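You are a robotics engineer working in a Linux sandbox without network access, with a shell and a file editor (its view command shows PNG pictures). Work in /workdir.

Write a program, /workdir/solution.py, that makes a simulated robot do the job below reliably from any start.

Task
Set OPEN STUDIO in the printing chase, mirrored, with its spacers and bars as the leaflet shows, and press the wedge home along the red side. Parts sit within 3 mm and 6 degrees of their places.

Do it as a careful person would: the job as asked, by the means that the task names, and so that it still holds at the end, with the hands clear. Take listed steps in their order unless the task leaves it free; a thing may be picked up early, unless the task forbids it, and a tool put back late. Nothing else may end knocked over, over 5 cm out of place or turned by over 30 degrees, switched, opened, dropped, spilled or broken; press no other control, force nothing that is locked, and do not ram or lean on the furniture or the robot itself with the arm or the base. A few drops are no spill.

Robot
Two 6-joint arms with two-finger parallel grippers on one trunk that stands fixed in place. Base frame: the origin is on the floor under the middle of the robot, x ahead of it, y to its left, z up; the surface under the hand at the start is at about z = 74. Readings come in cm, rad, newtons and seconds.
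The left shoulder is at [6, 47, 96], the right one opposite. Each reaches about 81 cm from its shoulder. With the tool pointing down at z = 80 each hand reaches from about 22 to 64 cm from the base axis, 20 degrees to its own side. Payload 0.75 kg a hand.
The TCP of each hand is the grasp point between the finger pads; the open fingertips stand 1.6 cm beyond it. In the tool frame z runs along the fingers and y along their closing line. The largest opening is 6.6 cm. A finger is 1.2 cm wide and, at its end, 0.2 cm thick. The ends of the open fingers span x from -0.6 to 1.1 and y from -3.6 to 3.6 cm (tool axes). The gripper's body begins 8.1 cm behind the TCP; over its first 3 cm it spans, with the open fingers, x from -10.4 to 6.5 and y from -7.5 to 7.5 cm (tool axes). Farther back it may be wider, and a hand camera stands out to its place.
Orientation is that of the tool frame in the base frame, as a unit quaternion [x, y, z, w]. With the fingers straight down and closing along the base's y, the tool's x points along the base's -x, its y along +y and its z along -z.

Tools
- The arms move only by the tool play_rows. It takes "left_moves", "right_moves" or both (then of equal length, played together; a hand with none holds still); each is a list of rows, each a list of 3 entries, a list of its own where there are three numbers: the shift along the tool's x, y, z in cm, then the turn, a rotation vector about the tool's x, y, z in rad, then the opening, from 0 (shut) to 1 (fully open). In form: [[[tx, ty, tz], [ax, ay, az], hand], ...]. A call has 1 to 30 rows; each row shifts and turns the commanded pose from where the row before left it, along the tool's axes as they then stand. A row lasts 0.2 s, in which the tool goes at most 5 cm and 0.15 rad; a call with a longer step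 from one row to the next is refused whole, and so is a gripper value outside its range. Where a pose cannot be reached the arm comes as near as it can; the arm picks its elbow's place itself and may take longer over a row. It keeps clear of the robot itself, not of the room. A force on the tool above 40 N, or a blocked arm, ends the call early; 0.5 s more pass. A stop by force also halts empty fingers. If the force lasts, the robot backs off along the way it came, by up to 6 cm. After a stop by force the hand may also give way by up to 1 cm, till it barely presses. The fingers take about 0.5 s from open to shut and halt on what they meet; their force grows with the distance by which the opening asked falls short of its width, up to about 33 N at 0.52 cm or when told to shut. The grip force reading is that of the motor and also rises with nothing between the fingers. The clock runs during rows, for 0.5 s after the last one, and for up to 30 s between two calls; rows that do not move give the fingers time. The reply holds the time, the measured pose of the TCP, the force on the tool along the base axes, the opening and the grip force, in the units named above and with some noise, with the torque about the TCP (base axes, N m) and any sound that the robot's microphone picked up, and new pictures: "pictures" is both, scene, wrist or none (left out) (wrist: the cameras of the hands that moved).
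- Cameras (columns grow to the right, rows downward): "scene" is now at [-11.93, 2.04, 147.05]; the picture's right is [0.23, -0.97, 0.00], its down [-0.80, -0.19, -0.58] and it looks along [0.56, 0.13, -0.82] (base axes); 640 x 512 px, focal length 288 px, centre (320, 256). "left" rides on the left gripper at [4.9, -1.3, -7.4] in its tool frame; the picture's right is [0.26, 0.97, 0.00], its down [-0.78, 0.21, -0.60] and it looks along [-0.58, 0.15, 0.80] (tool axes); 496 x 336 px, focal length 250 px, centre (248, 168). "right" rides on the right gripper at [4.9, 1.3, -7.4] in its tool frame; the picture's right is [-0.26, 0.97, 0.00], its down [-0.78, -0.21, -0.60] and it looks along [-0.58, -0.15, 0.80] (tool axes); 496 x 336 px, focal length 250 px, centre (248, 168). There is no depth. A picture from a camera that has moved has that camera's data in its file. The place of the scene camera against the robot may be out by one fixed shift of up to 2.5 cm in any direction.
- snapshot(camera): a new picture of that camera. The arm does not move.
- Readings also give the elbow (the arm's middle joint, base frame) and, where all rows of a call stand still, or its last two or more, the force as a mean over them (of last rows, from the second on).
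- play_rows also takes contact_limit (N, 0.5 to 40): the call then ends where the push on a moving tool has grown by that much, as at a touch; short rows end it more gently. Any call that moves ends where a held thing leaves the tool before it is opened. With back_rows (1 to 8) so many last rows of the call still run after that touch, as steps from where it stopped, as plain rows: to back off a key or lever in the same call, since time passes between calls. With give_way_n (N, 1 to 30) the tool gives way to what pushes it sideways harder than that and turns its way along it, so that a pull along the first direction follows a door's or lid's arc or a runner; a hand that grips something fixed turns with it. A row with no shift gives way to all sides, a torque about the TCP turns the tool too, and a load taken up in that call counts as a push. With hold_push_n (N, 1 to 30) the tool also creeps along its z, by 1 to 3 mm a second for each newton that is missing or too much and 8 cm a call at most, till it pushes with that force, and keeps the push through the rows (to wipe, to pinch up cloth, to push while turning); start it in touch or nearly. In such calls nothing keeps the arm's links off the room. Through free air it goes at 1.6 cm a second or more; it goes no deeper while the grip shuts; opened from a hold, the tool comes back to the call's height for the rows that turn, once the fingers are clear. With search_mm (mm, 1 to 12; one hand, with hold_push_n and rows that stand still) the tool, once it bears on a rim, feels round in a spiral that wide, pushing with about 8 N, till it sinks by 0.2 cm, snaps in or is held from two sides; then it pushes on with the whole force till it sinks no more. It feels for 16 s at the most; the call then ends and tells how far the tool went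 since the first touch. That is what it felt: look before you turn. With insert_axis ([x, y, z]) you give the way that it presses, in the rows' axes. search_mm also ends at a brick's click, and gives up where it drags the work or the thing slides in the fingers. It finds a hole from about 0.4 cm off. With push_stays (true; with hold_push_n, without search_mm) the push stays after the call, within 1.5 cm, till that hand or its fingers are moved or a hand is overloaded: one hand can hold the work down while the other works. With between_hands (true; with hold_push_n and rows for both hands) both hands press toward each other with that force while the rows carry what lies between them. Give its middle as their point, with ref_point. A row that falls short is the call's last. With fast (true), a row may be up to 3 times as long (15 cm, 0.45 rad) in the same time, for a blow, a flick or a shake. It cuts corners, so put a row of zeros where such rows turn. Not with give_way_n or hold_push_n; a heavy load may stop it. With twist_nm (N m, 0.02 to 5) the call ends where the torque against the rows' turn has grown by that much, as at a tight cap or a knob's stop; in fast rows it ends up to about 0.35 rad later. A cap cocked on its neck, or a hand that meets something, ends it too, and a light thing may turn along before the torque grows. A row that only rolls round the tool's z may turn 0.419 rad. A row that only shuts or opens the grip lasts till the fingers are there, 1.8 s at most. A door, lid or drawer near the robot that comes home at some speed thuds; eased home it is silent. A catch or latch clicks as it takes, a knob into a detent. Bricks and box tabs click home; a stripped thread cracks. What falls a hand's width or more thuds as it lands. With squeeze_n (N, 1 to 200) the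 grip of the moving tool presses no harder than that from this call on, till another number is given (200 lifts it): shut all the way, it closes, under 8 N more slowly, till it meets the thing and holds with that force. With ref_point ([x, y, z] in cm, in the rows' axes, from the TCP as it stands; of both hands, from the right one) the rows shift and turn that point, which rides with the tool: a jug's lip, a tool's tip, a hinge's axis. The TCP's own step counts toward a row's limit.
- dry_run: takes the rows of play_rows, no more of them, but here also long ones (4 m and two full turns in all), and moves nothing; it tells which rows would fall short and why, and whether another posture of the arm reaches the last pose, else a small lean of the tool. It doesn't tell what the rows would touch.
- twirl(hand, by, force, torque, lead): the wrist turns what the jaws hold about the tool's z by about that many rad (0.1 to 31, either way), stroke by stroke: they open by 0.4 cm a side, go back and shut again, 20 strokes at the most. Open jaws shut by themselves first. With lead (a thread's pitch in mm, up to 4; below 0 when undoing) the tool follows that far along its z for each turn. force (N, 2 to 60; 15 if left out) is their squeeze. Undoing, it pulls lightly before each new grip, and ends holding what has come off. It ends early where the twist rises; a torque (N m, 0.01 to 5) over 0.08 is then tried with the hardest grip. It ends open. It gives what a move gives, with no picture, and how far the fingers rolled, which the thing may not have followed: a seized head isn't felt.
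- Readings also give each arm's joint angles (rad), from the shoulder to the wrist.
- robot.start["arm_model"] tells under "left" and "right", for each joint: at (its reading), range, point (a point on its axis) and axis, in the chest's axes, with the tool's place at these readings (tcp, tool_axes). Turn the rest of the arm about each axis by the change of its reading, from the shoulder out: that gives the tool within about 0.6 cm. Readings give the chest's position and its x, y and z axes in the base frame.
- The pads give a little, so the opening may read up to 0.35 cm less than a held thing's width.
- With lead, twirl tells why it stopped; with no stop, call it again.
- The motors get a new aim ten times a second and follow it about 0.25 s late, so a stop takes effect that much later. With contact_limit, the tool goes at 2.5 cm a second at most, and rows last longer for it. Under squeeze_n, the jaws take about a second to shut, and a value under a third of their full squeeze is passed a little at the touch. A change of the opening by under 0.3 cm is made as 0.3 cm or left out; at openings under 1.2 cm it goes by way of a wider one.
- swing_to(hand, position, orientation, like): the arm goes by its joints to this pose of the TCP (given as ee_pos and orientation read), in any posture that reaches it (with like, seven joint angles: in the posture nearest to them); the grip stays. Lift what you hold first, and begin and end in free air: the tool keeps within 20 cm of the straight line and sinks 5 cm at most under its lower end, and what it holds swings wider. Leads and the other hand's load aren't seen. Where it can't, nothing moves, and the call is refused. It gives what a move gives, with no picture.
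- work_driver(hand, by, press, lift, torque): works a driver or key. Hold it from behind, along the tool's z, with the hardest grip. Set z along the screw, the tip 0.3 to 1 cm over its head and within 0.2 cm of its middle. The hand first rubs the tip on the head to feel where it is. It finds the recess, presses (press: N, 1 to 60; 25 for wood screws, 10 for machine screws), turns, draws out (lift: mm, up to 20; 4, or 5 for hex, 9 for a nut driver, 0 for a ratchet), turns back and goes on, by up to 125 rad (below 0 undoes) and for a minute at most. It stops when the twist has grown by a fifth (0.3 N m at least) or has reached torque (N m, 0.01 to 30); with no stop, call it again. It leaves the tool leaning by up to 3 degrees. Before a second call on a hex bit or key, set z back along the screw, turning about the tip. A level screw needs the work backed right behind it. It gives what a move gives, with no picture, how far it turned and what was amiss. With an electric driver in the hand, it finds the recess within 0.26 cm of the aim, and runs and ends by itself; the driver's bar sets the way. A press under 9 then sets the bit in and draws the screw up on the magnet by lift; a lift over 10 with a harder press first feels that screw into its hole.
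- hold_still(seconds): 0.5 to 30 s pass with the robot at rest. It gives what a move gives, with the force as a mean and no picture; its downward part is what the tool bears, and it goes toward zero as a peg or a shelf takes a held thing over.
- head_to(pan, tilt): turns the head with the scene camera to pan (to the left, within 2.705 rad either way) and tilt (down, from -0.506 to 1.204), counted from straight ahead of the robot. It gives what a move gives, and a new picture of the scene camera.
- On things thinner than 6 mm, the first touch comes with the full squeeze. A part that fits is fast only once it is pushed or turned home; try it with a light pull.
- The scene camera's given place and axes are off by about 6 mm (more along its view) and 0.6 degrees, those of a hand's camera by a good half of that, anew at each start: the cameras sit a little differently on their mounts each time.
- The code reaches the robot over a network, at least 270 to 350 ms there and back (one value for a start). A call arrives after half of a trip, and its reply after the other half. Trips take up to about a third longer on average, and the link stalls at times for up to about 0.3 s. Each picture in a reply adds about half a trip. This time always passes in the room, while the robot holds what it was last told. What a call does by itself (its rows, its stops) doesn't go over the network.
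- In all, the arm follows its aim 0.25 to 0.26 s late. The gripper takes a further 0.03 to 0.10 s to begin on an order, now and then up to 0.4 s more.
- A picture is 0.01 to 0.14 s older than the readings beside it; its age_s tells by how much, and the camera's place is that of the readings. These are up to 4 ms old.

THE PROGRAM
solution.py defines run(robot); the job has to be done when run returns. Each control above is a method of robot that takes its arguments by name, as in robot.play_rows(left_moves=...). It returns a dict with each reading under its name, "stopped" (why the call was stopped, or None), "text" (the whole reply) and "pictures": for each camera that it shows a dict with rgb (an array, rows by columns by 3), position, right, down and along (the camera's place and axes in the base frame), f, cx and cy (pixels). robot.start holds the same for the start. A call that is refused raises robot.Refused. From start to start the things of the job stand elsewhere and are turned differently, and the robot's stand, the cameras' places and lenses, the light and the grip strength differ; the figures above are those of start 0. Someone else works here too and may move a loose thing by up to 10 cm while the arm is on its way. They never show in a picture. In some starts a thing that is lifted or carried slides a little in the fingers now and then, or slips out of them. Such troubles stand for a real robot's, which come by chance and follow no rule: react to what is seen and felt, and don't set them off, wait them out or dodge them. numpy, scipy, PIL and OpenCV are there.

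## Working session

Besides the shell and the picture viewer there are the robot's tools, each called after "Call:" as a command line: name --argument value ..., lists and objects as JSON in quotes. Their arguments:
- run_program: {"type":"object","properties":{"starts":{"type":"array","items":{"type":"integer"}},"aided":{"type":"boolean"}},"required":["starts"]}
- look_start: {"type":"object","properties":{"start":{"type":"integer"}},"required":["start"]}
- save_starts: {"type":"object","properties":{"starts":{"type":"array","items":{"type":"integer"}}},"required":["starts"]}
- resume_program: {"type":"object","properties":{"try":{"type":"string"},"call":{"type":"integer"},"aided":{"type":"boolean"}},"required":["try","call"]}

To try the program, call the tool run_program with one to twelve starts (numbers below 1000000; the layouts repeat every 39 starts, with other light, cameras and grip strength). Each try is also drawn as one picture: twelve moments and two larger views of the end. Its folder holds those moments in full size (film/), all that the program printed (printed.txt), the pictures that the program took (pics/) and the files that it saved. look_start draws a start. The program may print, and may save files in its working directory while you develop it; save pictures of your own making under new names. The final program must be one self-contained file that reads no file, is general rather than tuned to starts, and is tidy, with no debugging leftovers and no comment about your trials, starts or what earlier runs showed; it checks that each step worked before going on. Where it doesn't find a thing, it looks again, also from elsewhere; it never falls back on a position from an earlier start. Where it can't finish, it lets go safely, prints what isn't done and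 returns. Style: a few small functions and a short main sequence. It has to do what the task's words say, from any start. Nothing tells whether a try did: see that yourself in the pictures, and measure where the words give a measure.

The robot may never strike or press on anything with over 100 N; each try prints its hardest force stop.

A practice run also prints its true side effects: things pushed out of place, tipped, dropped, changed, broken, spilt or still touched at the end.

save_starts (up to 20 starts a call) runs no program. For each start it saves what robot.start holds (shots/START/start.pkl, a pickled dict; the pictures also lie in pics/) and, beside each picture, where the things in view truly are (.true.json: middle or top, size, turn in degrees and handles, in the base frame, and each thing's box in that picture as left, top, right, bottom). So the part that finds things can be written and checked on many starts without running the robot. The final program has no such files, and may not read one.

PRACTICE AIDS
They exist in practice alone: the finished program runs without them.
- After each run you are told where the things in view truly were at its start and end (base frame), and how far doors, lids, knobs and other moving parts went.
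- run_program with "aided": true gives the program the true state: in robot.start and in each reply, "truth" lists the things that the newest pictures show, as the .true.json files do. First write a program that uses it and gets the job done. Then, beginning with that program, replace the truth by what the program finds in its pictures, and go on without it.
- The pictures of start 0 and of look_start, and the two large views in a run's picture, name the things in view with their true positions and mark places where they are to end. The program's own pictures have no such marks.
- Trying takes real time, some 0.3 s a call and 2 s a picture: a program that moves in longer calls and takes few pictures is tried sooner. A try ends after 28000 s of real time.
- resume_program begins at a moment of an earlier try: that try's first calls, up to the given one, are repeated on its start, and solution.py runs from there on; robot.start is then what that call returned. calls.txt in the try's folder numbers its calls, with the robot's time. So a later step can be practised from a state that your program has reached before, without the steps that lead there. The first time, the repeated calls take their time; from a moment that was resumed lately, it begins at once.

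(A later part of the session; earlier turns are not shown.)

```bash
cd /workdir && ls src && wc src/*.py && grep -n spacer runs/041_start35/log.txt | head -80
```

```text
dev.py
p1_geom.py
p2_shapes.py
p3_vision.py
p4_world.py
p5_hand.py
p6_survey.py
p7_plan.py
p8_work.py
    90    413   5826 src/dev.py
   136    676   4894 src/p1_geom.py
   181   1412   9580 src/p2_shapes.py
   361   2570  20059 src/p3_vision.py
   359   2517  20387 src/p4_world.py
   341   2163  18789 src/p5_hand.py
   110    762   5890 src/p6_survey.py
   247   1786  13305 src/p7_plan.py
   491   2684  21739 src/p8_work.py
  2316  14983 120469 total
197:  34 found spacer [s0.47 n16 (67.42,-19.99,75.85 y34.6 t28.1)] 0.74
198:  34 found spacer [s0.47 n21 (68.37,-21.19,75.05 y6.3 t12.3)] 0.74
199:  34 found spacer [s0.37 n20 (68.09,-20.34,75.14 y136.4 t23.3)] 0.68
200:  34 found spacer [s0.30 n26 (68.70,-22.07,74.86 y68.5 t22.8)] 0.65
201:  34 found spacer [s0.47 n26 (45.89,-22.48,75.21 y0.2 t0.7)] 0.56
202:  34 found spacer [s0.41 n33 (57.87,-23.22,74.56 y95.4 t25.1)] 0.50
228:  36 unfit spacer [s0.99 n29 (48.84,-25.40,75.64 y90.9 t9.3)] 0.96
229:  36 found spacer [s0.42 n31 (68.31,-21.44,74.91 y15.9 t14.7)] 0.71
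230:  36 found spacer [s0.58 n30 (67.93,-21.32,75.33 y3.5 t14.8)] 0.70
231:  36 found spacer [s0.61 n27 (48.07,-26.36,75.72 y2.8 t2.2)] 0.61
232:  36 found spacer [s0.32 n16 (69.07,-19.58,75.17 y119.0 t2.7)] 0.44
233:  36 found spacer [s0.00 n7 (67.53,-18.96,75.20 y81.7 t10.5)] 0.00
234:  36 found spacer [s0.84 n23 (48.02,-25.44,75.19 y2.7 t91.4)] 0.89
235:  36 absorb spacer#19 [s0.84 n23 (48.02,-25.44,75.19 y2.7 t91.4)] 0.89 0.04
236:  36 found spacer [s0.37 n33 (66.21,-20.91,75.98 y126.1 t99.7)] 0.68
237:  36 unfit spacer [s0.66 n19 (57.57,-23.48,75.17 y0.3 t88.5)] 0.67
238:  36 found spacer [s0.54 n23 (66.53,-20.52,75.66 y179.9 t85.5)] 0.64
239:  36 unfit spacer [s0.71 n14 (68.32,-18.78,76.06 y89.7 t86.4)] 0.63
240:  36 unfit spacer [s0.84 n15 (64.92,-18.79,76.24 y88.8 t94.7)] 0.00
247:  38 absorb spacer#19 [s0.67 n24 (48.01,-25.68,74.14 y-176.4 t87.8)] 0.81 5.76
248:  38 track spacer#19 [s0.67 n24 (48.01,-25.68,74.14 y-176.4 t87.8)] 0.81 1.00
252:  38 found spacer [s0.63 n34 (45.35,-22.62,75.53 y-0.1 t4.7)] 0.63
253:  38 found spacer [s0.35 n20 (67.48,-22.23,75.19 y26.5 t12.6)] 0.63
254:  38 found spacer [s0.62 n19 (56.74,-23.47,75.34 y89.4 t6.3)] 0.51
255:  38 found spacer [s0.31 n26 (50.13,-24.92,74.73 y174.7 t26.9)] 0.41
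281:  40 found spacer [s1.00 n36 (46.09,-7.96,75.29 y149.3 t0.5)] 1.00
282:  40 absorb spacer#20 [s1.00 n36 (46.09,-7.96,75.29 y149.3 t0.5)] 1.00 0.00
283:  40 unfit spacer [s0.50 n37 (46.92,-7.49,74.78 y57.2 t40.9)] 0.70
284:  40 unfit spacer [s0.61 n36 (45.93,-21.03,75.97 y-0.4 t14.1)] 0.66
285:  40 unfit spacer [s0.39 n36 (46.15,-9.02,75.28 y60.1 t42.8)] 0.61
286:  40 found spacer [s0.47 n15 (56.46,-22.15,75.12 y8.8 t5.4)] 0.57
287:  40 unfit spacer [s0.59 n23 (57.75,-22.77,75.63 y45.9 t47.4)] 0.00
288:  40 found spacer [s0.64 n18 (56.52,-21.73,76.16 y18.7 t86.3)] 0.70
289:  40 found spacer [s0.35 n33 (46.23,-19.98,76.96 y5.0 t108.9)] 0.43
290:  40 found spacer [s0.32 n17 (55.56,-20.11,76.24 y175.1 t100.3)] 0.25
297:  42 absorb spacer#20 [s0.99 n43 (46.05,-8.02,75.68 y149.2 t0.9)] 1.00 5.47
298:  42 track spacer#20 [s0.99 n43 (46.05,-8.02,75.68 y149.2 t0.9)] 1.00 0.88
334:  58 absorb spacer#20 [s0.82 n27 (46.08,-8.03,75.67 y149.3 t0.1)] 0.91 0.32
335:  58 track spacer#20 [s0.82 n27 (46.08,-8.03,75.67 y149.3 t0.1)] 0.91 1.00
395:  92 absorb spacer#20 [s0.99 n76 (46.21,-7.61,75.72 y149.0 t0.5)] 0.99 3.59
396:  92 track spacer#20 [s0.99 n76 (46.21,-7.61,75.72 y149.0 t0.5)] 0.99 1.00
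411:  97 take spacer#20 1.80 1.74 (0.51,0.11,1.92 y90.2 t172.6)
412:  97 !gauge spacer#20 1.74 1.80
413: 101 absorb spacer#20 [s0.98 n55 (46.18,-7.96,75.69 y149.4 t5.8)] 0.99 2.90
414: 101 track spacer#20 [s0.98 n55 (46.18,-7.96,75.69 y149.4 t5.8)] 0.99 1.00
423: 106 take spacer#20 3.40 3.29 (0.38,-0.07,1.67 y-179.9 t165.1)
424: 110 load spacer#20 [s1.00 n37 (40.55,-1.12,77.24 y-90.6 t4.6)] [-0.45 -0.    0.55  0.01  0.08  0.  ]
429: 112 load spacer#20 [s0.87 n59 (40.78,-0.82,77.99 y-91.0 t2.1)] [ 0.13  0.02 -0.09 -0.    0.04 -0.  ]
440: 123 absorb spacer#20 [s0.96 n53 (40.99,-0.91,75.22 y-91.4 t0.2)] 0.98 4.79
441: 123 track spacer#20 [s0.96 n53 (40.99,-0.91,75.22 y-91.4 t0.2)] 0.98 1.00
444: 123 absorb spacer#19 [s0.68 n21 (47.96,-25.66,74.14 y-176.3 t87.7)] 0.81 1.51
445: 123 track spacer#19 [s0.68 n21 (47.96,-25.66,74.14 y-176.3 t87.7)] 0.81 0.50
448: 125 absorb spacer#20 [s0.96 n56 (41.11,-1.08,75.21 y-91.6 t0.2)] 0.98 1.50
449: 125 track spacer#20 [s0.96 n56 (41.11,-1.08,75.21 y-91.6 t0.2)] 0.98 1.00
464: 125 !examine spacer#20 0.96 0.96 [-0.03 -0.01  0.07  0.01  0.02 -0.  ]
465: 125 !set spacer#20 right 1.68 [-0.41 -0.14  0.06 -0.    0.   -0.01] True true(-0.4,-0.1,0.0 y0 t0) ch[37.1, 5.0]-91
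482: 140 absorb spacer#20 [s1.00 n51 (41.04,-0.88,75.18 y-91.5 t0.1)] 1.00 0.80
483: 140 track spacer#20 [s1.00 n51 (41.04,-0.88,75.18 y-91.5 t0.1)] 1.00 1.00
490: 142 absorb spacer#20 [s0.68 n64 (40.96,-0.99,75.20 y-91.6 t0.2)] 0.79 8.98
491: 142 track spacer#20 [s0.68 n64 (40.96,-0.99,75.20 y-91.6 t0.2)] 0.79 1.00
496: 153 absorb spacer#20 [s0.99 n49 (41.19,-1.38,75.21 y-91.1 t0.3)] 1.00 14.55
497: 153 track spacer#20 [s0.99 n49 (41.19,-1.38,75.21 y-91.1 t0.3)] 1.00 0.50
508: 155 absorb spacer#20 [s0.90 n55 (41.11,-1.36,75.20 y-91.2 t0.4)] 0.95 3.29
509: 155 track spacer#20 [s0.90 n55 (41.11,-1.36,75.20 y-91.2 t0.4)] 0.95 0.88
536: 165 absorb spacer#20 [s0.99 n44 (41.22,-1.60,75.26 y-91.3 t0.7)] 1.00 55.28
537: 165 track spacer#20 [s0.99 n44 (41.22,-1.60,75.26 y-91.3 t0.7)] 1.00 0.50
548: 179 absorb spacer#20 [s0.99 n28 (41.25,-1.54,75.25 y-91.2 t0.5)] 0.95 6.85
549: 179 track spacer#20 [s0.99 n28 (41.25,-1.54,75.25 y-91.2 t0.5)] 0.95 0.75
562: 181 absorb spacer#20 [s0.94 n30 (41.21,-1.45,75.14 y-91.6 t0.2)] 0.97 8.86
563: 181 track spacer#20 [s0.94 n30 (41.21,-1.45,75.14 y-91.6 t0.2)] 0.97 0.75
617: 210 absorb spacer#20 [s0.95 n47 (41.20,-1.47,75.18 y-91.5 t0.5)] 0.91 0.92
618: 210 track spacer#20 [s0.95 n47 (41.20,-1.47,75.18 y-91.5 t0.5)] 0.91 0.50
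723: 237 absorb spacer#19 [s0.69 n41 (48.03,-25.57,74.05 y-177.2 t80.3)] 0.75 55.64
724: 237 track spacer#19 [s0.69 n41 (48.03,-25.57,74.05 y-177.2 t80.3)] 0.75 1.00
727: 237 track spacer#20 [s0.87 n18 (41.20,-1.39,75.20 y-91.6 t0.4)] 0.37 0.50
732: 243 take spacer#19 1.80 3.35 (0.28,-0.03,2.64 y90.1 t89.1)
733: 245 !trouble the fingers missed the spacer
740: 247 absorb spacer#20 [s0.95 n22 (41.23,-1.46,75.18 y-91.7 t0.5)] 0.62 0.93
741: 247 track spacer#20 [s0.95 n22 (41.23,-1.46,75.18 y-91.7 t0.5)] 0.62 0.75
742: 247 absorb spacer#19 [s0.83 n25 (47.69,-25.40,74.30 y-177.7 t83.3)] 0.89 95.66
```

```bash
cd /workdir && cat src/p8_work.py
```

```text
# ---------------------------------------------------------------- picking up and putting down

PRESS = 0.25                                        # how far a part is sent beyond what it is to touch
PATIENCE = 150                                      # pictures spent on one aim at the most
FINGER_ROOM = dict(bar=1.25, I=0.75, wedge=0.15)    # how far short of its slot a part is let go


def pick(move, thing, squeeze=200):
    """Look at a thing from just over its grip, then take it."""
    hand, world = move.hand, move.hand.world
    hand.opening = OPENING
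    for _ in range(2):
        planned = thing.pose
        hand.travel(approach(thing.pose, move.grip, [HOVER])[0])
        hand.see()
        if thing.seen < world.count or thing not in world.things:
            thing.misses = max(thing.misses, 1)
            raise Trouble(f"the {thing.kind} is not where it was")
        change = twist_between(planned, thing.pose)
        if norm(change[3:]) > 0.4 or not hand.reaches(thing.pose @ move.grip):
            raise Trouble(f"the {thing.kind} lies otherwise than it seemed")
        if norm(change[:3]) < 1:
            break
    tightness, hand.opening = way_in(hand, thing, move.grip, move.width)
    if tightness >= NEVER:
        raise Trouble(f"no room for the fingers beside the {thing.kind}")
    hover, *way = approach(thing.pose, move.grip, (HOVER, 1.5, 0))
    try:
        for pose in way:
            hand.settle(pose, 0.12)
        hand.take(thing, move.width, squeeze)
    except Trouble:
        thing.cramped = thing.fallen and world.in_chase(thing)
        thing.failures.append(hover)
        hand.line(hover)
        raise


def check_load(hand):
    """Take a picture and make sure that the thing is still in the fingers."""
    picture = hand.see()
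    if abs(hand.width - hand.held_width) > 0.4 or hand.held.seen < hand.world.count:
        raise Trouble(f"the {hand.held.kind} does not sit in the fingers as it should")
    return picture


def check_foot(hand, picture):
    """Make sure which side of a wedge is its narrow foot; that shows best while it is held by one end."""
    reversed_grasp, hand.held.detail = hand.grasp @ turn(X, np.pi), np.inf
    note("!foot", hand.fit_load(picture, hand.grasp).score, hand.fit_load(picture, reversed_grasp).score)
    if hand.fit_load(picture, reversed_grasp).score > hand.fit_load(picture, hand.grasp).score + 0.03:
        hand.grasp = reversed_grasp
        raise Trouble("the wedge has its foot on the other side")


def withdraw(hand):
    """Rise from what the fingers have let go or pushed, and look at it."""
    hand.rise(HOVER)
    hand.opening = OPENING
    hand.rise(2.5)
    return hand.see()


def put_down(hand, target):
    """Carry the held thing to a pose on the table, let go and look at it."""
    thing, planned = hand.held, hand.grasp
    hand.travel(shift(HOVER * Z) @ target @ inv(planned))
    hand.see()
    pose = target @ inv(hand.grasp)
    if not (hand.reaches(pose) and hand.clearance(pose[None], hand_balls(OPENING))[0] > 0):
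        pose = target @ inv(planned)
        pose[2, 3] += TABLE + 0.1 + thing.shape.height(pose @ hand.grasp) - (pose @ hand.grasp)[2, 3]
    hand.line(shift(0.6 * Z) @ pose)
    hand.line(pose, learn=False)
    hand.release(1.0)
    withdraw(hand)


def stow(hand):
    """Put the held thing down on the nearest free place, the way up that suits the grip."""
    thing = hand.held
    level = levelled(DOWN @ hand.grasp)
    spots = free_spots(hand.world, thing, shift(-level[:3, 3]) @ level)
    spots[:, 2, 3] += 0.1
    poses = spots @ inv(hand.grasp)
    costs = reach_cost(hand, poses) + 0.05 * norm(spots[:, :3, 3] - thing.position, axis=1)
    for k in np.argsort(costs)[:(costs < NEVER).sum()]:
        if hand.clearance(poses[k][None], hand_balls(round(hand.held_width + 1.2, 1)))[0] > 0.1:
            return put_down(hand, spots[k])
    raise Trouble(f"no free place for the {thing.kind}")


def restage(world, thing):
    """Move a thing to where it is easier to take to its seat."""
    world.focus = thing
    move = plan_staging(world, thing, work_place(world) @ dict(layout())[thing.kind])
    note("!stage", thing, thing.pose, move.hand, move.cost, move.target)
    if move.cost >= NEVER or thing.cramped:
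        return drag(world, thing)
    move.hand.make_way()
    pick(move, thing)
    move.hand.rise(HOVER)
    put_down(move.hand, move.target)
    thing.staged = True


def gauge(world, spacer):
    """Feel how wide a spacer is, for it looks the same when it lies on its side."""
    grips, widths, costs = grip_choices(spacer.kind, spacer.pose)
    move = cheapest(world, spacer, (grips, widths, costs + NEVER * (widths > 2)), lambda *_: (0, None))
    if move.cost > 4:
        return restage(world, spacer)
    move.hand.make_way()
    pick(move, spacer, squeeze=10)
    note("!gauge", spacer, move.hand.width, move.width)
    if (move.hand.width > 1.71) != (move.width > 1.75):
        spacer.pose = spacer.pose @ turn(Y, np.pi / 2)
    move.hand.release(1)
    move.hand.rise(HOVER)
    spacer.gauged = True


def hand_over(world, wedge, seat):
    """Pass a lying wedge to the other hand, which takes it by its top; gives that hand's move to the seat."""
    move = plan_handover(world, wedge, seat)
    note("!handover", wedge.pose, move.hand, move.cost, move.grip, move.target)
    if move.cost >= NEVER:
        restage(world, wedge)
        raise Trouble("the wedge lay too awkwardly to be passed on")
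    giver = move.hand
    giver.make_way()
    pick(move, wedge)
    giver.rise(HOVER)
    giver.travel(move.target @ inv(giver.grasp))
    check_foot(giver, check_load(giver))
    wedge.held = False
    world.reset(wedge, wedge.pose, TUMBLED * (1.5, 1.5, 2, 0.5, 0.5, 0.5))
    move = plan_seating(world, wedge, seat)
    note("!taking", wedge.pose, move.hand, move.cost, move.grip)
    if move.cost >= NEVER:
        raise Trouble("the other hand cannot take the wedge")
    move.hand.out = True
    pick(move, wedge)
    giver.release(1.5)
    giver.rise(4, -giver.pose[:3, 2])
    giver.park()
    return move


def recover(world):
    """Get the hands free and empty, should a step have gone wrong."""
    for hand in world.hands:
        if hand.held and hand.width < hand.held_width - 0.4:
            thing = hand.held
            note("!dropped", thing, thing.pose)
            hand.release(1)
            thing.misses, thing.gauged = 1, False
        if hand.out and hand.pose[2, 3] < TABLE + 5:
            hand.rise(HOVER)
    for hand in world.hands:
        if hand.held:
            hand.make_way()
            stow(hand)


def persist(aim, tries, step, world, *arguments):
    """Repeat a step till it tells that its aim is met, or till the tries or the patience are used up."""
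    cause, count, last = "too many steps", None, world.count + PATIENCE
    for _ in range(tries):
        if world.count > last:
            break
        try:
            recover(world)
            if count == world.count and world.focus:    # the last try saw nothing new, so look from another side
                look(world, world.focus.position, 12 + 1.5 * world.focus.shape.radius, RANDOM.normal(-0.1, 0.3, 3) + Z)
            count = world.count
            if step(world, *arguments):
                return
        except Trouble as trouble:
            note("!trouble", trouble)
            cause = trouble
    raise Trouble(f"could not {aim} ({cause})")


# ---------------------------------------------------------------- pushing with the fingertips

def reach_in(world, path, opening, **manner):
    """Start the fingertips on a path in the chase's frame; gives the hand and its poses from the third on."""
    cost, hand, poses = plan_push(world, np.array(path), opening, **manner)
    if cost > NEVER / 2:
        raise Trouble("no hand reaches there")
    hand.make_way()
    hand.opening = OPENING
    hand.travel(world.chase.pose @ poses[0])
    hand.see()
    guide = manner.get("touched", world.chase)
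    if guide.seen < world.count - 1:
        see_chase(world)
        raise Trouble(f"the {guide.kind} was out of sight")
    poses = world.chase.pose @ poses
    hand.set_opening(opening)
    hand.settle(poses[1])
    return hand, poses[2:]


def see_chase(world):
    """Look at the chase where it should be, or else search for it."""
    place = world.chase.position
    hand, picture = look(world, place, 22)
    if not (picture and world.shown("chase")):
        find_chase(world, hand or world.hands[0], place)


def in_the_way(world, goal):
    """The loose parts that the chase would run into on its way to a goal."""
    way = twist_between(world.chase.pose, goal)
    lane = Solids([(SHAPES["chase"], nudged(world.chase.pose, way * share)) for share in (0.5, 1)])
    return [thing for thing in world.loose() if lane.distance(apply(thing.pose, thing.shape.corners)).min() < 1.5]


def slide(hand, end, goal, down=0):
    """Move the chase to a goal with a hand that has to go to a pose for that, and ease off."""
    hand.shove(end, down)
    hand.world.slide_chase(shift((hand.pose[:3, 3] - end[:3, 3]) * (1, 1, 0)) @ goal, 0.7)
    hand.ease(0 * Z)


def draw_chase(world):
    """Take the empty chase by its red wall and draw it to the work place; True once it is there."""
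    see_chase(world)
    goal, wall = work_place(world), shift(0, -INNER[1] - 0.6, FLOOR + 0.35)
    note("!chase", world.chase.pose, goal)
    if norm(twist_between(world.chase.pose, goal) * (1, 0.4, 0, 0, 0, 10)) < 1.4:
        return True
    if obstacles := in_the_way(world, goal):
        return restage(world, obstacles[0])
    path = [shift(5 * Z) @ wall, shift(1.5 * Z) @ wall, wall, inv(world.chase.pose) @ goal @ wall]
    hand, (grip, end) = reach_in(world, path, 3.4, steady=True)
    hand.settle(grip, 0.2)
    hand.set_opening(0, squeeze_n=200)
    if hand.width > 0.7:
        slide(hand, end, goal)
    hand.set_opening(3.4)
    hand.rise(5)
    return False


def push_chase(world):
    """Push the chase back to where it stood, with two fingertips on its red wall; True once it is there."""
    see_chase(world)
    goal, wall = shift(-0.5 * X) @ world.home, shift(0, -INNER[1] - 1.9, 0.6 - RIM)
    note("!chase", world.chase.pose, goal)
    if world.chase.position[0] > goal[0, 3] - 1.5:
        return True
    if obstacles := in_the_way(world, goal):
        return restage(world, obstacles[0])
    before, there = wall @ shift(-0.9 * Y), inv(world.chase.pose) @ goal @ wall
    path = [shift(5 * Z) @ before, shift(1.6 * Z) @ before, before, there, there @ shift(2 * Y)]
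    hand, (down, end, _) = reach_in(world, path, OPENING, facing=turn(Z, np.pi / 2) @ turn(Y, -0.39))
    hand.line(down)
    slide(hand, end, goal, down=3)
    hand.rise(0.9, 0.5 * Z - X)
    hand.rise(5)
    return False


def drag(world, thing):
    """Press the shut fingertips on a thing that cannot be gripped, and slide it to where it has more room."""
    way, top = roomier_place(world, thing), thing.position + thing.shape.height(thing.pose) * Z
    stations = top + np.outer((4, 1, 0), Z)
    path = shift(apply(inv(world.chase.pose), np.r_[stations, [top + way * (1 + 0.3 / norm(way))]]))
    facing = min((turn(Z, angle) for angle in rad([0, 90, 45, 135])),
                 key=lambda facing: plan_push(world, path, 0, facing, True, thing)[0])
    note("!drag", thing, thing.pose, way)
    hand, poses = reach_in(world, path, 0, facing=facing, steady=True, touched=thing)
    touch, end = shift(-0.4 * Z) @ poses
    hand.line(touch, stride=0.4, learn=False)
    hand.shove(end, down=2)
    hand.ease(0 * Z)
    thing.cramped = False
    world.reset(thing, shift(way) @ thing.pose, TUMBLED * (2, 2, 0.5, 0.5, 0.5, 1.5))
    withdraw(hand)


def misfit(world, thing, slot):
    """Shift and turn of a part from its slot, in the chase's frame."""
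    twists = [twist_between(slot, inv(world.chase.pose) @ pose) for pose in thing.pose @ thing.shape.alike]
    return min(twists, key=lambda twist: norm(twist[3:]))


def sits(world, thing, slot):
    """Whether a part is on the chase's floor and near enough to its slot to be pushed home."""
    limits = dict(bar=(0.45, 2.0, 0.3, 0.3, 0.04, 0.12), wedge=(0.45, 0.6, 0.9, 0.3, 0.05, 0.05),
                  I=(1.2, 1.15, 0.35, 0.2, 0.25, 0.3))
    near = np.abs(misfit(world, thing, slot)) < limits.get(thing.kind, (1.2, 0.8, 0.35, 0.2, 0.25, 0.3))
    return near.all() and thing.misses < 2


def check_part(hand, thing):
    """Rise from a part in the chase, and see from there and from the red side how it lies."""
    first = withdraw(hand)
    _, second = look(hand.world, thing.position, 11 + 1.3 * thing.shape.radius, (-0.8, 0, 1), [hand, hand.other])
    hand.world.examine(thing, first, second or first)


def push_bar(world, bar, slot):
    """Push a bar up against its row with the back of one finger, nearer to the end that lags."""
    off = misfit(world, bar, slot)
    x, home = -np.clip(100 * off[5], -3, 3), slot[1, 3] - bar.shape.half[1]
    start = home + off[1] + x * off[5] - 0.75
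    stations = (start, 5), (start, 1.45), (start + 1.1, 1.35), (start + 0.6, 0.8), (home - 0.1, 0.85), (home - 1, 1)
    hand, poses = reach_in(world, shift([(x, y - 2, FLOOR + z) for y, z in stations]), 4.0)
    for pose in poses:
        hand.line(pose, stride=0.4, learn=False)
    world.slide_chase(world.chase.pose, 0.2)
    world.lodge(bar, slot @ shift(0, -0.1, 0))
    withdraw(hand)
    note("!pushed", bar, misfit(world, bar, slot), bar.seen == world.count, true_misfit(bar.kind, slot))


def press_wedge(world, wedge, slot):
    """Press straight down on the wedge with the shut fingertips, harder and harder, till it snaps home."""
    off = misfit(world, wedge, slot)
    top = (RANDOM.uniform(-3, 3) * wedge.pressed, off[1], wedge.shape.half[2] + max(off[2], 0))
    hand, (touch,) = reach_in(world, slot @ shift(top + np.outer((4, 0.7, 0), Z)), 0, lean_cost=1)
    hand.line(touch, learn=False)
    wedge.pressed = True
    for force in range(6, 40, 4):
        pressed = hand.bear(touch, -force * Z)
        note("!press", force, inv(world.chase.pose) @ hand.pose @ inv(FROM_TIPS), hand.reply[hand.name + "_wrist_force"])
        if world.snapped or not pressed or norm((hand.pose - touch)[:3, 3] * (1, 0.5, 0.6)) > 0.5:
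            break
    hand.ease(0 * Z)
    world.lodge(wedge, slot @ shift(0, -0.15, 0.05))
    check_part(hand, wedge)
    note("!pressed", misfit(world, wedge, slot), wedge.seen == world.count, true_misfit("wedge", slot))


# ---------------------------------------------------------------- setting the parts

def seat_of(kind, slot):
    """Where in the chase a part is let go."""
    return slot @ shift(0, -FINGER_ROOM.get(kind, 0), 0)


def way_to_seat(world, hand, seat, lift):
    """Poses in the chase's frame that bring the held part down beside its seat, then up against its neighbours."""
    half, (x, y, _) = hand.held.shape.half, seat[:3, 3]
    if half[0] > 4:         # a long part goes in one end first
        end = shift(half[0] * hand.side, 0, -half[2])
        tilted, side = seat @ end @ turn(Y, 0.09 * hand.side) @ inv(end), hand.side * X
        return [shift(-0.3 * side + 2.7 * Z) @ tilted, shift(-0.3 * side + 0.5 * Z) @ tilted,
                shift((0.15 + PRESS) * side + 0.5 * Z) @ tilted, shift(0.2 * side + lift * Z) @ seat]
    outlines = [apply(inv(world.chase.pose) @ other.pose, other.shape.corners) for other in world.things if other.placed]
    edge = min([corners[:, 0].min() for corners in outlines if abs(corners[:, 1].mean() - y) < 1.2], default=INNER[0])
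    left = np.clip(edge - half[0] - x, -1.5, 0) - 0.42
    steps = [(left, -0.45, 2.7), (left, -0.45, lift + 0.1), (PRESS, PRESS, lift)]
    if x - half[0] < 1 - INNER[0]:      # the last of a row meets its neighbour while still over the rim
        steps[1:] = (left, -0.45, 1.65), (PRESS, -0.45, 1.55), (PRESS, -0.45, lift), (0, -0.1, lift)
    elif half[0] < 0.7:                 # a narrow letter would tip if it fell, so it is stood on the floor
        steps = [(left, -0.1, 2.7), (left, -0.1, 0.4), (0.15, 0, 0.25), (PRESS, 0, -PRESS)]
    return list(shift(steps) @ seat)


def line_up(world, move, seat, turned):
    """Hover over a seat and see how the held part sits in the fingers; gives the hand's poses from there on."""
    hand, thing = move.hand, move.hand.held
    for attempt in range(3):
        hover = world.chase.pose @ way_to_seat(world, hand, seat, 0)[0] @ turned @ inv(hand.grasp)
        if attempt and norm(twist_between(hand.pose, hover) * (1, 1, 1, 8, 8, 8)) < 0.8:
            break
        hand.make_way()
        hand.travel(hover)
        check_load(hand)
        if not (attempt or world.shown("chase")):
            see_chase(world)
    to_hand = turned @ inv(hand.grasp)
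    lift = lift_needed(hand, thing, world.chase.pose @ seat @ to_hand, move.width)
    poses = world.chase.pose @ np.array(way_to_seat(world, hand, seat, min(lift, 1))) @ to_hand
    if lift >= NEVER or not hand.reaches(poses).all():
        raise Trouble(f"the {thing.kind} cannot be set with this grip")
    return poses


def seat_part(world, move, seat):
    """Take the held part to its seat, pack it against its neighbours and let go."""
    hand, thing = move.hand, move.hand.held
    poses = line_up(world, move, seat, inv(world.chase.pose @ seat) @ move.target)
    for pose in poses[:2]:
        hand.settle(pose)
    for pose in poses[2:]:
        hand.line(pose, stride=0.4, learn=False)
        note("pushed", inv(world.chase.pose) @ thing.pose, hand.reply[hand.name + "_wrist_force"])
    push = (poses[-1] - poses[-2])[:3, 3] * (1, 1, 0)
    hand.ease(-0.16 * push / norm(push) - 0.06 * Z)
    note("eased", inv(world.chase.pose) @ thing.pose, hand.reply[hand.name + "_wrist_force"])
    hand.release(0.5)
    world.slide_chase(world.chase.pose, 0.1)
    world.lodge(thing, seat @ shift(-0.1 * (thing.shape.radius < 4), -0.05, 0.05))
    check_part(hand, thing)


def fetch(world, kind, slot):
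    """Take one step toward having a part of this kind in its slot."""
    seat = seat_of(kind, slot)
    loose = [thing for thing in world.all(kind) if not thing.placed]
    if not any(thing.sure for thing in loose):
        return search(world, [kind], loose[0].position if loose else world.home[:3, 3])
    strays = [thing for thing in world.loose() if thing.sure and world.in_chase(thing)]
    if strays and (len(strays) > 1 or strays[0].kind != kind):
        return restage(world, max(strays, key=lambda thing: thing.position @ (0, 1, 9)))
    moves = [(plan_seating(world, thing, world.chase.pose @ seat), thing) for thing in strays or loose if thing.sure]
    move, thing = min(moves, key=lambda pair: pair[0].cost)
    if kind == "spacer" and not thing.gauged:
        return gauge(world, thing)
    if kind == "wedge" and not thing.upright:
        move = hand_over(world, thing, world.chase.pose @ seat)
    elif move.cost > (NEVER - 1 if thing.staged else 6):
        return restage(world, thing)
    else:
        move.hand.make_way()
        pick(move, thing)
        move.hand.rise(HOVER)
    world.snapped = False
    seat_part(world, move, seat)
    note("!set", thing, move.hand, move.cost, misfit(world, thing, slot), thing.seen == world.count, true_misfit(kind, slot))
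    return world.forme.append(thing)


def check_row(world):
    """Count a part that does not sit in the row being set as loose again, and those after it too."""
    first = max([number + 1 for number, thing in enumerate(world.forme[:-1]) if thing.kind == "bar"], default=0)
    for number, (thing, (_, slot)) in enumerate(zip(world.forme, layout())):
        note("!earlier" if not sits(world, thing, slot) else "", thing, thing.misses, misfit(world, thing, slot))
        if number >= first and not sits(world, thing, slot):
            for later in world.forme[number:]:
                later.placed = later.gauged = False
            del world.forme[number:]
            return


def set_part(world, number):
    """Work on a part of the forme; True once it sits in its slot, a bar against its row, the wedge home."""
    checkpoint(world)
    if world.snapped and len(world.forme) == len(layout()):
        return True
    check_row(world)
    if len(world.forme) <= number:
        return fetch(world, *layout()[len(world.forme)])
    thing, (kind, slot) = world.forme[number], layout()[number]
    if kind == "bar" and misfit(world, thing, slot)[1] < -0.33:
        return push_bar(world, thing, slot)
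    return press_wedge(world, thing, slot) if kind == "wedge" else True


def withdraw_arms(world):
    """Put down whatever is still held and move both hands clear of the work."""
    recover(world)
    for hand in sorted(world.hands, key=lambda hand: not hand.out):
        hand.park()
    return True


def fill_chase(world):
    if world.home is None:
        persist("find the things", 3, survey, world)
        persist("draw the chase nearer", 12, draw_chase, world)
    for number, (kind, _) in list(enumerate(layout()))[max(len(world.forme) - 1, 0):]:
        persist(f"set the {kind}, part {number + 1} of {len(layout())}", 24, set_part, world, number)


def return_chase(world):
    if world.home is not None:
        persist("push the chase back", 8, push_chase, world)
    if len(world.forme) == len(layout()):
        persist("keep the wedge home", 6, set_part, world, len(layout()) - 1)


def clear_hands(world):
    persist("move the hands clear", 3, withdraw_arms, world)


def run(robot, world=None):
    world = world or World(robot)
    for work in (fill_chase, return_chase, clear_hands):
        try:
            work(world)
        except (Trouble, robot.Refused) as trouble:
            print(f"Not done: {trouble}.")
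```

```bash
cd /workdir && cat src/p7_plan.py
```

```text
# ---------------------------------------------------------------- planning grips and moves

GRIP_DEPTH = dict(spacer=0.6, bar=0.6, wedge=0.9, I=0.72)   # of the fingertips under the top; other letters: 0.85
HOVER = 3.5                                                 # height over a grip from which a hand looks at it
NEVER = 1000                                                # the cost of what cannot be done


@dataclass
class Move:
    hand: Hand
    grip: np.ndarray        # pose of the hand in the thing's frame
    width: float
    opening: float
    target: np.ndarray      # where the thing is let go
    cost: float


def upright_frame(pose, closing):
    """Axes of a thing renamed so that z points up and y is its given closing axis."""
    up = np.abs(pose[2, :3]).argmax()
    frame, y, z = np.eye(4), np.eye(3)[closing], np.eye(3)[up] * np.sign(pose[2, up])
    frame[:3, :3] = np.c_[np.cross(y, z), y, z]
    return frame


def grip_choices(kind, pose, square=False, shallow=False):
    """Poses of the hand in the frame of a thing that lies as given, with the width and cost of each.

    Square grips close exactly along the thing's y and lean little; the others also serve at the edge of reach.
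    """
    shape, choices = SHAPES[kind], []
    for closing in (1,) if square else range(3):
        if closing == np.abs(pose[2, :3]).argmax() or shape.half[closing] > 2:
            continue
        frame = upright_frame(pose, closing)
        length, width, top = shape.half @ np.abs(frame[:3, :3])
        offsets = np.linspace(-1, 1, 5) * 4.5 if length > 4 else np.linspace(-1, 1, 3) * max(length - 0.7, 0.2)
        pitches, rolls, skews = range(-8, 9), np.arctan(np.linspace(-0.33, 0.33, 5) / width), (-0.25, 0, 0.25)
        leans = (range(-4, 5), (0,), (0,)) if square else (pitches, rolls, skews)
        offset, pitch, roll, skew, flip, rise = grid(offsets, *leans, (0, np.pi), (0, 0.3, 0.45)[:1 + 2 * shallow]).T
        height = np.minimum(max(top - GRIP_DEPTH.get(kind, 0.85), 0.7 - top) + rise, top - 0.3)
        tips = shift(np.outer(offset, X) + np.outer(height, Z))
        tools = turn(Z, skew) @ turn(Y, pitch * rad(7.5)) @ turn(X, roll) @ turn(Z, flip) @ DOWN
        costs = 0.05 * pitch ** 2 + 12 * np.abs(roll) * width + 10 * np.abs(skew) + 0.6 * np.abs(offset) / offsets[-1]
        choices.append((frame @ tips @ tools @ FROM_TIPS, np.full(len(costs), 2 * width), costs + 4 * rise))
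    return [np.concatenate(column) for column in zip(*choices)]


def reach_cost(hand, poses):
    """Nothing for poses well within an arm's reach, more near its limits, and NEVER beyond them or at the trunk."""
    joints = hand.joints_for(poses)
    slack = np.minimum(joints - JOINT_MIN, JOINT_MAX - joints).min(-1)
    at_trunk = norm(np.maximum(apply(poses, HAND_CORNERS) - ROBOT_BODY.boxes[0, 1], 0), axis=-1).min(-1) < 2.4
    return np.where((slack > 0.02) & ~at_trunk, 1.5 * np.maximum(1 - slack / 0.25, 0), NEVER)


def approach(pose, grip, heights):
    """Poses of the hand at heights over a grip, along the thing's own upward axis."""
    return pose @ shift(np.outer(heights, upright_frame(pose, 0)[:3, 2])) @ grip


def way_in(hand, thing, grip, width):
    """The cost of how tightly the fingers pass to a grip, and the opening with which they do so best."""
    poses, ways = approach(thing.pose, grip, (0, 1, 2, HOVER)), []
    for spare in (2.6, 1.7, 1.1, 0.7):
        ways.append((hand.clearance(poses, hand_balls(width + spare)).min(), width + spare))
        if not 0.1 - spare / 2 < ways[-1][0] < spare / 3:
            break
    gap, opening = max(ways)
    return 8 * max(0.6 - gap, 0) if gap > 0.15 else NEVER, opening


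def lift_needed(hand, thing, pose, width):
    """How far over its seat a thing must be let go for the fingers to clear the chase and what is in it."""
    lifts = np.arange(0.1, 1.0, 0.05)
    poses = shift(np.outer(lifts, Z)) @ pose
    clear = np.all([hand.clearance(poses, hand_balls(width + more), [thing]) > gap
                    for more, gap in ((0.3, 0.1), (0.7, 0.15))], 0)
    return lifts[clear.argmax()] if clear.any() else NEVER


def cheapest(world, thing, choices, ending, least=0):
    """The cheapest move by one of the grips; ending(hand, grip, width) gives the cost and place of its release."""
    grips, widths, costs = choices
    for failure in thing.failures:
        costs = costs + 3 * np.exp(-3 * ((thing.pose @ grips - failure)[:, :3, :3] ** 2).sum((1, 2)))
    options = [(cost, hand, grip, width) for hand in world.hands if not hand.held
               for cost, grip, width in zip(costs + reach_cost(hand, thing.pose @ grips), grips, widths)]
    best = Move(None, None, 0, 0, None, NEVER)
    for cost, hand, grip, width in sorted(options, key=FIRST)[:1500]:
        if cost + least >= best.cost:
            break
        tightness, opening = way_in(hand, thing, grip, width)
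        if cost + tightness + least < best.cost:
            release, target = ending(hand, grip, width)
            best = min(best, Move(hand, grip, width, opening, target, cost + tightness + release), key=BY_COST)
    return best


def seats_for(kind, seat):
    return [target for target in seat @ SHAPES[kind].alike if target[2, 2] > 0.5]


def plan_seating(world, thing, seat):
    """The best single move that takes a thing to its seat in the chase."""
    def ending(hand, grip, width):
        cost, target = min(((2 * reach_cost(hand, target @ grip), target) for target in seats_for(thing.kind, seat)),
                           key=FIRST)
        return cost + (3 * lift_needed(hand, thing, target @ grip, width) if cost < NEVER else 0), target
    if not thing.upright:
        return Move(None, None, 0, 0, None, NEVER)
    return cheapest(world, thing, grip_choices(thing.kind, thing.pose, True, world.in_chase(thing)), ending)


def free_spots(world, thing, orientation):
    """Poses in which a thing can be put down on the bare table, well clear of the others and of the chase's way."""
    shape, home = thing.shape, world.home[:3, 3]
    places = grid(np.arange(max(home[0] - 22, 25), home[0] + 4, 3.5), home[1] + np.arange(-42, 43, 3.5), (TABLE,))
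    poses = (shift(places + Z * shape.height(orientation))[:, None] @ turn(Z, rad(np.arange(0, 360, 45)))
             @ orientation).reshape(-1, 4, 4)
    points = apply(poses, grid(np.linspace(-1, 1, 2 + int(shape.half[0])), (-1, 1), (-1, 1)) * shape.half)
    solids = Solids(world.placed(thing) + [(SHAPES["chase"], work_place(world))])
    gaps = np.array([solids.distance(outline * (1, 1, 0) + (TABLE + 0.4) * Z).min() for outline in points])
    return poses[(gaps > 2.8) & (points[..., 0].min(1) > home[0] - 24.5)]


def work_place(world):
    """Where the chase is filled: drawn toward the robot, so that the hands reach it upright."""
    return shift(-np.clip(world.home[0, 3] - 37, 0, 17) * X) @ world.home


def seating_costs(world, kind, poses, seat):
    """Cost of the move to its seat for a thing in each of these poses, going by reach alone."""
    poses = poses @ SHAPES[kind].alike[(poses[0] @ SHAPES[kind].alike)[:, 2, 2].argmax()]
    best = 40 - 15 * poses[:, 2, 2] + 0.2 * norm(poses[:, :2, 3] - seat[:2, 3], axis=1)
    for hand, target in itertools.product(world.hands, seats_for(kind, seat) * int(poses[0, 2, 2] > 0.9)):
        grips, _, costs = grip_choices(kind, poses[0], square=True)
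        costs = costs + 2 * reach_cost(hand, target @ grips)
        for k in np.argsort(costs)[:6]:
            best = np.minimum(best, costs[k] + reach_cost(hand, poses @ grips[k]))
    return best


def plan_staging(world, thing, seat):
    """The best move that puts a thing down where, and turned as, it is easier to take to its seat.

    A thing on its side is rolled nearly a quarter turn between a grip and a release that lean opposite ways.
    """
    level = shift(-thing.position) @ levelled(thing.pose)
    rolled = thing.shape.radius < 4 and not thing.upright
    spins = [0 * Z] + [axis for axis in np.r_[np.eye(3), -np.eye(3)] if rolled and abs(level[2, :3] @ axis) < 0.5]
    targets, later = [], []
    for spin in spins:
        spots = free_spots(world, thing, level @ turn(spin, np.pi / 2))
        targets += list(spots @ turn(spin, -0.2))
        later += list(seating_costs(world, thing.kind, spots, seat)) if len(spots) else []
    if not targets:
        raise Trouble("no free place on the table")
    targets = np.array(targets)
    targets[:, 2, 3] = TABLE + thing.shape.height(targets) + 0.1
    distances = norm(targets[:, :3, 3] - thing.position, axis=1)
    later = later + 0.03 * distances + 3 * thing.staged * (distances < 5)

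    def ending(hand, grip, width):
        costs = np.where((targets @ grip)[:, 2, 2] < -0.62, later, NEVER)
        near = np.argsort(costs)[:300]
        costs = costs[near] + reach_cost(hand, targets[near] @ grip)
        for k in np.argsort(costs)[:5]:
            poses = shift(np.outer((0, HOVER), Z)) @ targets[near[k]] @ grip
            if hand.clearance(poses, hand_balls(width + 1), [thing]).min() > 0.15:
                return costs[k], targets[near[k]]
        return NEVER, None
    choices = grip_choices(thing.kind, thing.pose, shallow=world.in_chase(thing))
    return cheapest(world, thing, choices, ending, later.min() + 0.5)


def plan_handover(world, wedge, seat):
    """The best move that holds a lying wedge out by one end, half raised, for the other hand to take by its top."""
    level = shift(-wedge.position) @ levelled(wedge.pose)
    raised = max(level @ turn(X, rad([-55, 55])), key=lambda pose: pose[2, 2])
    places = grid((28, 33, 38, 43), world.chase.position[1] + np.array([-26, -21, -16, 16, 21]), (TABLE + 4.5,))
    targets = (shift(places)[:, None] @ turn(Z, rad(np.arange(0, 360, 15))) @ raised).reshape(-1, 4, 4)
    takes, _, leans = grip_choices("wedge", UPRIGHT, square=True)
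    later = {}
    for hand in world.hands:
        seating = np.min([reach_cost(hand, target @ takes) for target in seats_for("wedge", seat)], 0)
        later[hand.other] = (leans + 2 * seating + reach_cost(hand, targets[:, None] @ takes)
                             + NEVER * (targets[:, 1, 2:3] * hand.side > -0.35))

    def ending(hand, grip, width):
        apart = (takes[:, 0, 3] - grip[0, 3]) * np.sign(grip[0, 3]) < -5.5
        apart &= (takes[:, 0, 2] - grip[0, 2]) * np.sign(grip[0, 3]) > -0.15
        costs = (later[hand][:, apart].min(1, initial=NEVER) + reach_cost(hand, targets @ grip)
                 + 0.03 * norm(targets[:, :3, 3] - wedge.position, axis=1))
        for k in np.argsort(costs)[:min(8, (costs < NEVER).sum())]:
            take = takes[apart][later[hand][k, apart].argmin()]
            if min(hand.clearance((targets[k] @ tool)[None], hand.balls(OPENING, (wedge.shape, inv(tool))), [wedge])[0]
                   for tool in (grip, take)) > 1:
                return costs[k], targets[k]
        return NEVER, None
    grips, widths, costs = grip_choices("wedge", wedge.pose)
    return cheapest(world, wedge, (grips, widths, costs + NEVER * (np.abs(grips[:, 0, 3]) < 3)), ending, 1.5)


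def plan_push(world, path, opening, facing=UPRIGHT, steady=False, touched=None, lean_cost=0.05):
    """Cost, hand and its poses in the chase's frame, for the best way to take the fingertips along a path.

    A steady hand keeps one lean all along.
    """
    inside, ways = [touched] if touched else [thing for thing in world.things if thing.placed] + [world.chase], []
    pitches = np.arange(-4, 5)
    for hand, flip in itertools.product(world.hands, (UPRIGHT, HALF_TURN)):
        choices = path[:, None] @ facing @ turn(Y, pitches * rad(7.5)) @ flip @ DOWN @ FROM_TIPS
        costs = reach_cost(hand, world.chase.pose @ choices) + lean_cost * pitches ** 2
        costs = np.maximum(costs, costs.max(0) * steady)
        poses = choices[np.arange(len(path)), costs.argmin(1)]
        blocked = hand.clearance(world.chase.pose @ poses, hand_balls(opening), inside).min() < 0.1
        ways.append((costs.min(1).max() - 0.5 * hand.out + NEVER * blocked, hand, poses))
    return min(ways, key=FIRST)


def roomier_place(world, thing):
    """The short shift that slides a thing most freely away from what is round it."""
    ways = [length * np.array([np.cos(angle), np.sin(angle), 0])
            for length in (1, 1.7, 2.5) for angle in heading(world.chase.pose) + rad(np.arange(0, 360, 22.5))]
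    outline = apply(thing.pose, grid(*[np.linspace(-0.97, 0.97, 5)] * 3) * thing.shape.half)
    outline[:, 2], solids = outline[:, 2].min() + 1, Solids(world.placed(thing))

    def room(way):
        gaps = [solids.distance(outline + share * way) for share in (0.3, 0.6, 1)]
        return np.minimum(gaps[-1], 1).mean() + 10 * np.minimum(gaps, 0).mean()
    return max(ways, key=room)


def layout():
    """Kind and pose in the chase of each part, in the order of setting: each row from the right."""
    parts, far = [], INNER[1]
    for row in (("spacer", *"OPEN", "spacer"), ("bar",), tuple("STUDIO"), ("bar",), ("wedge",)):
        right = INNER[0] - 0.15 * (len(row) == 1)
        for kind in row:
            half = SHAPES[kind].half
            parts.append((kind, shift(right - half[0], far - half[1], FLOOR + half[2])))
            right -= 2 * half[0]
        far -= 2 * half[1]
    return parts
```

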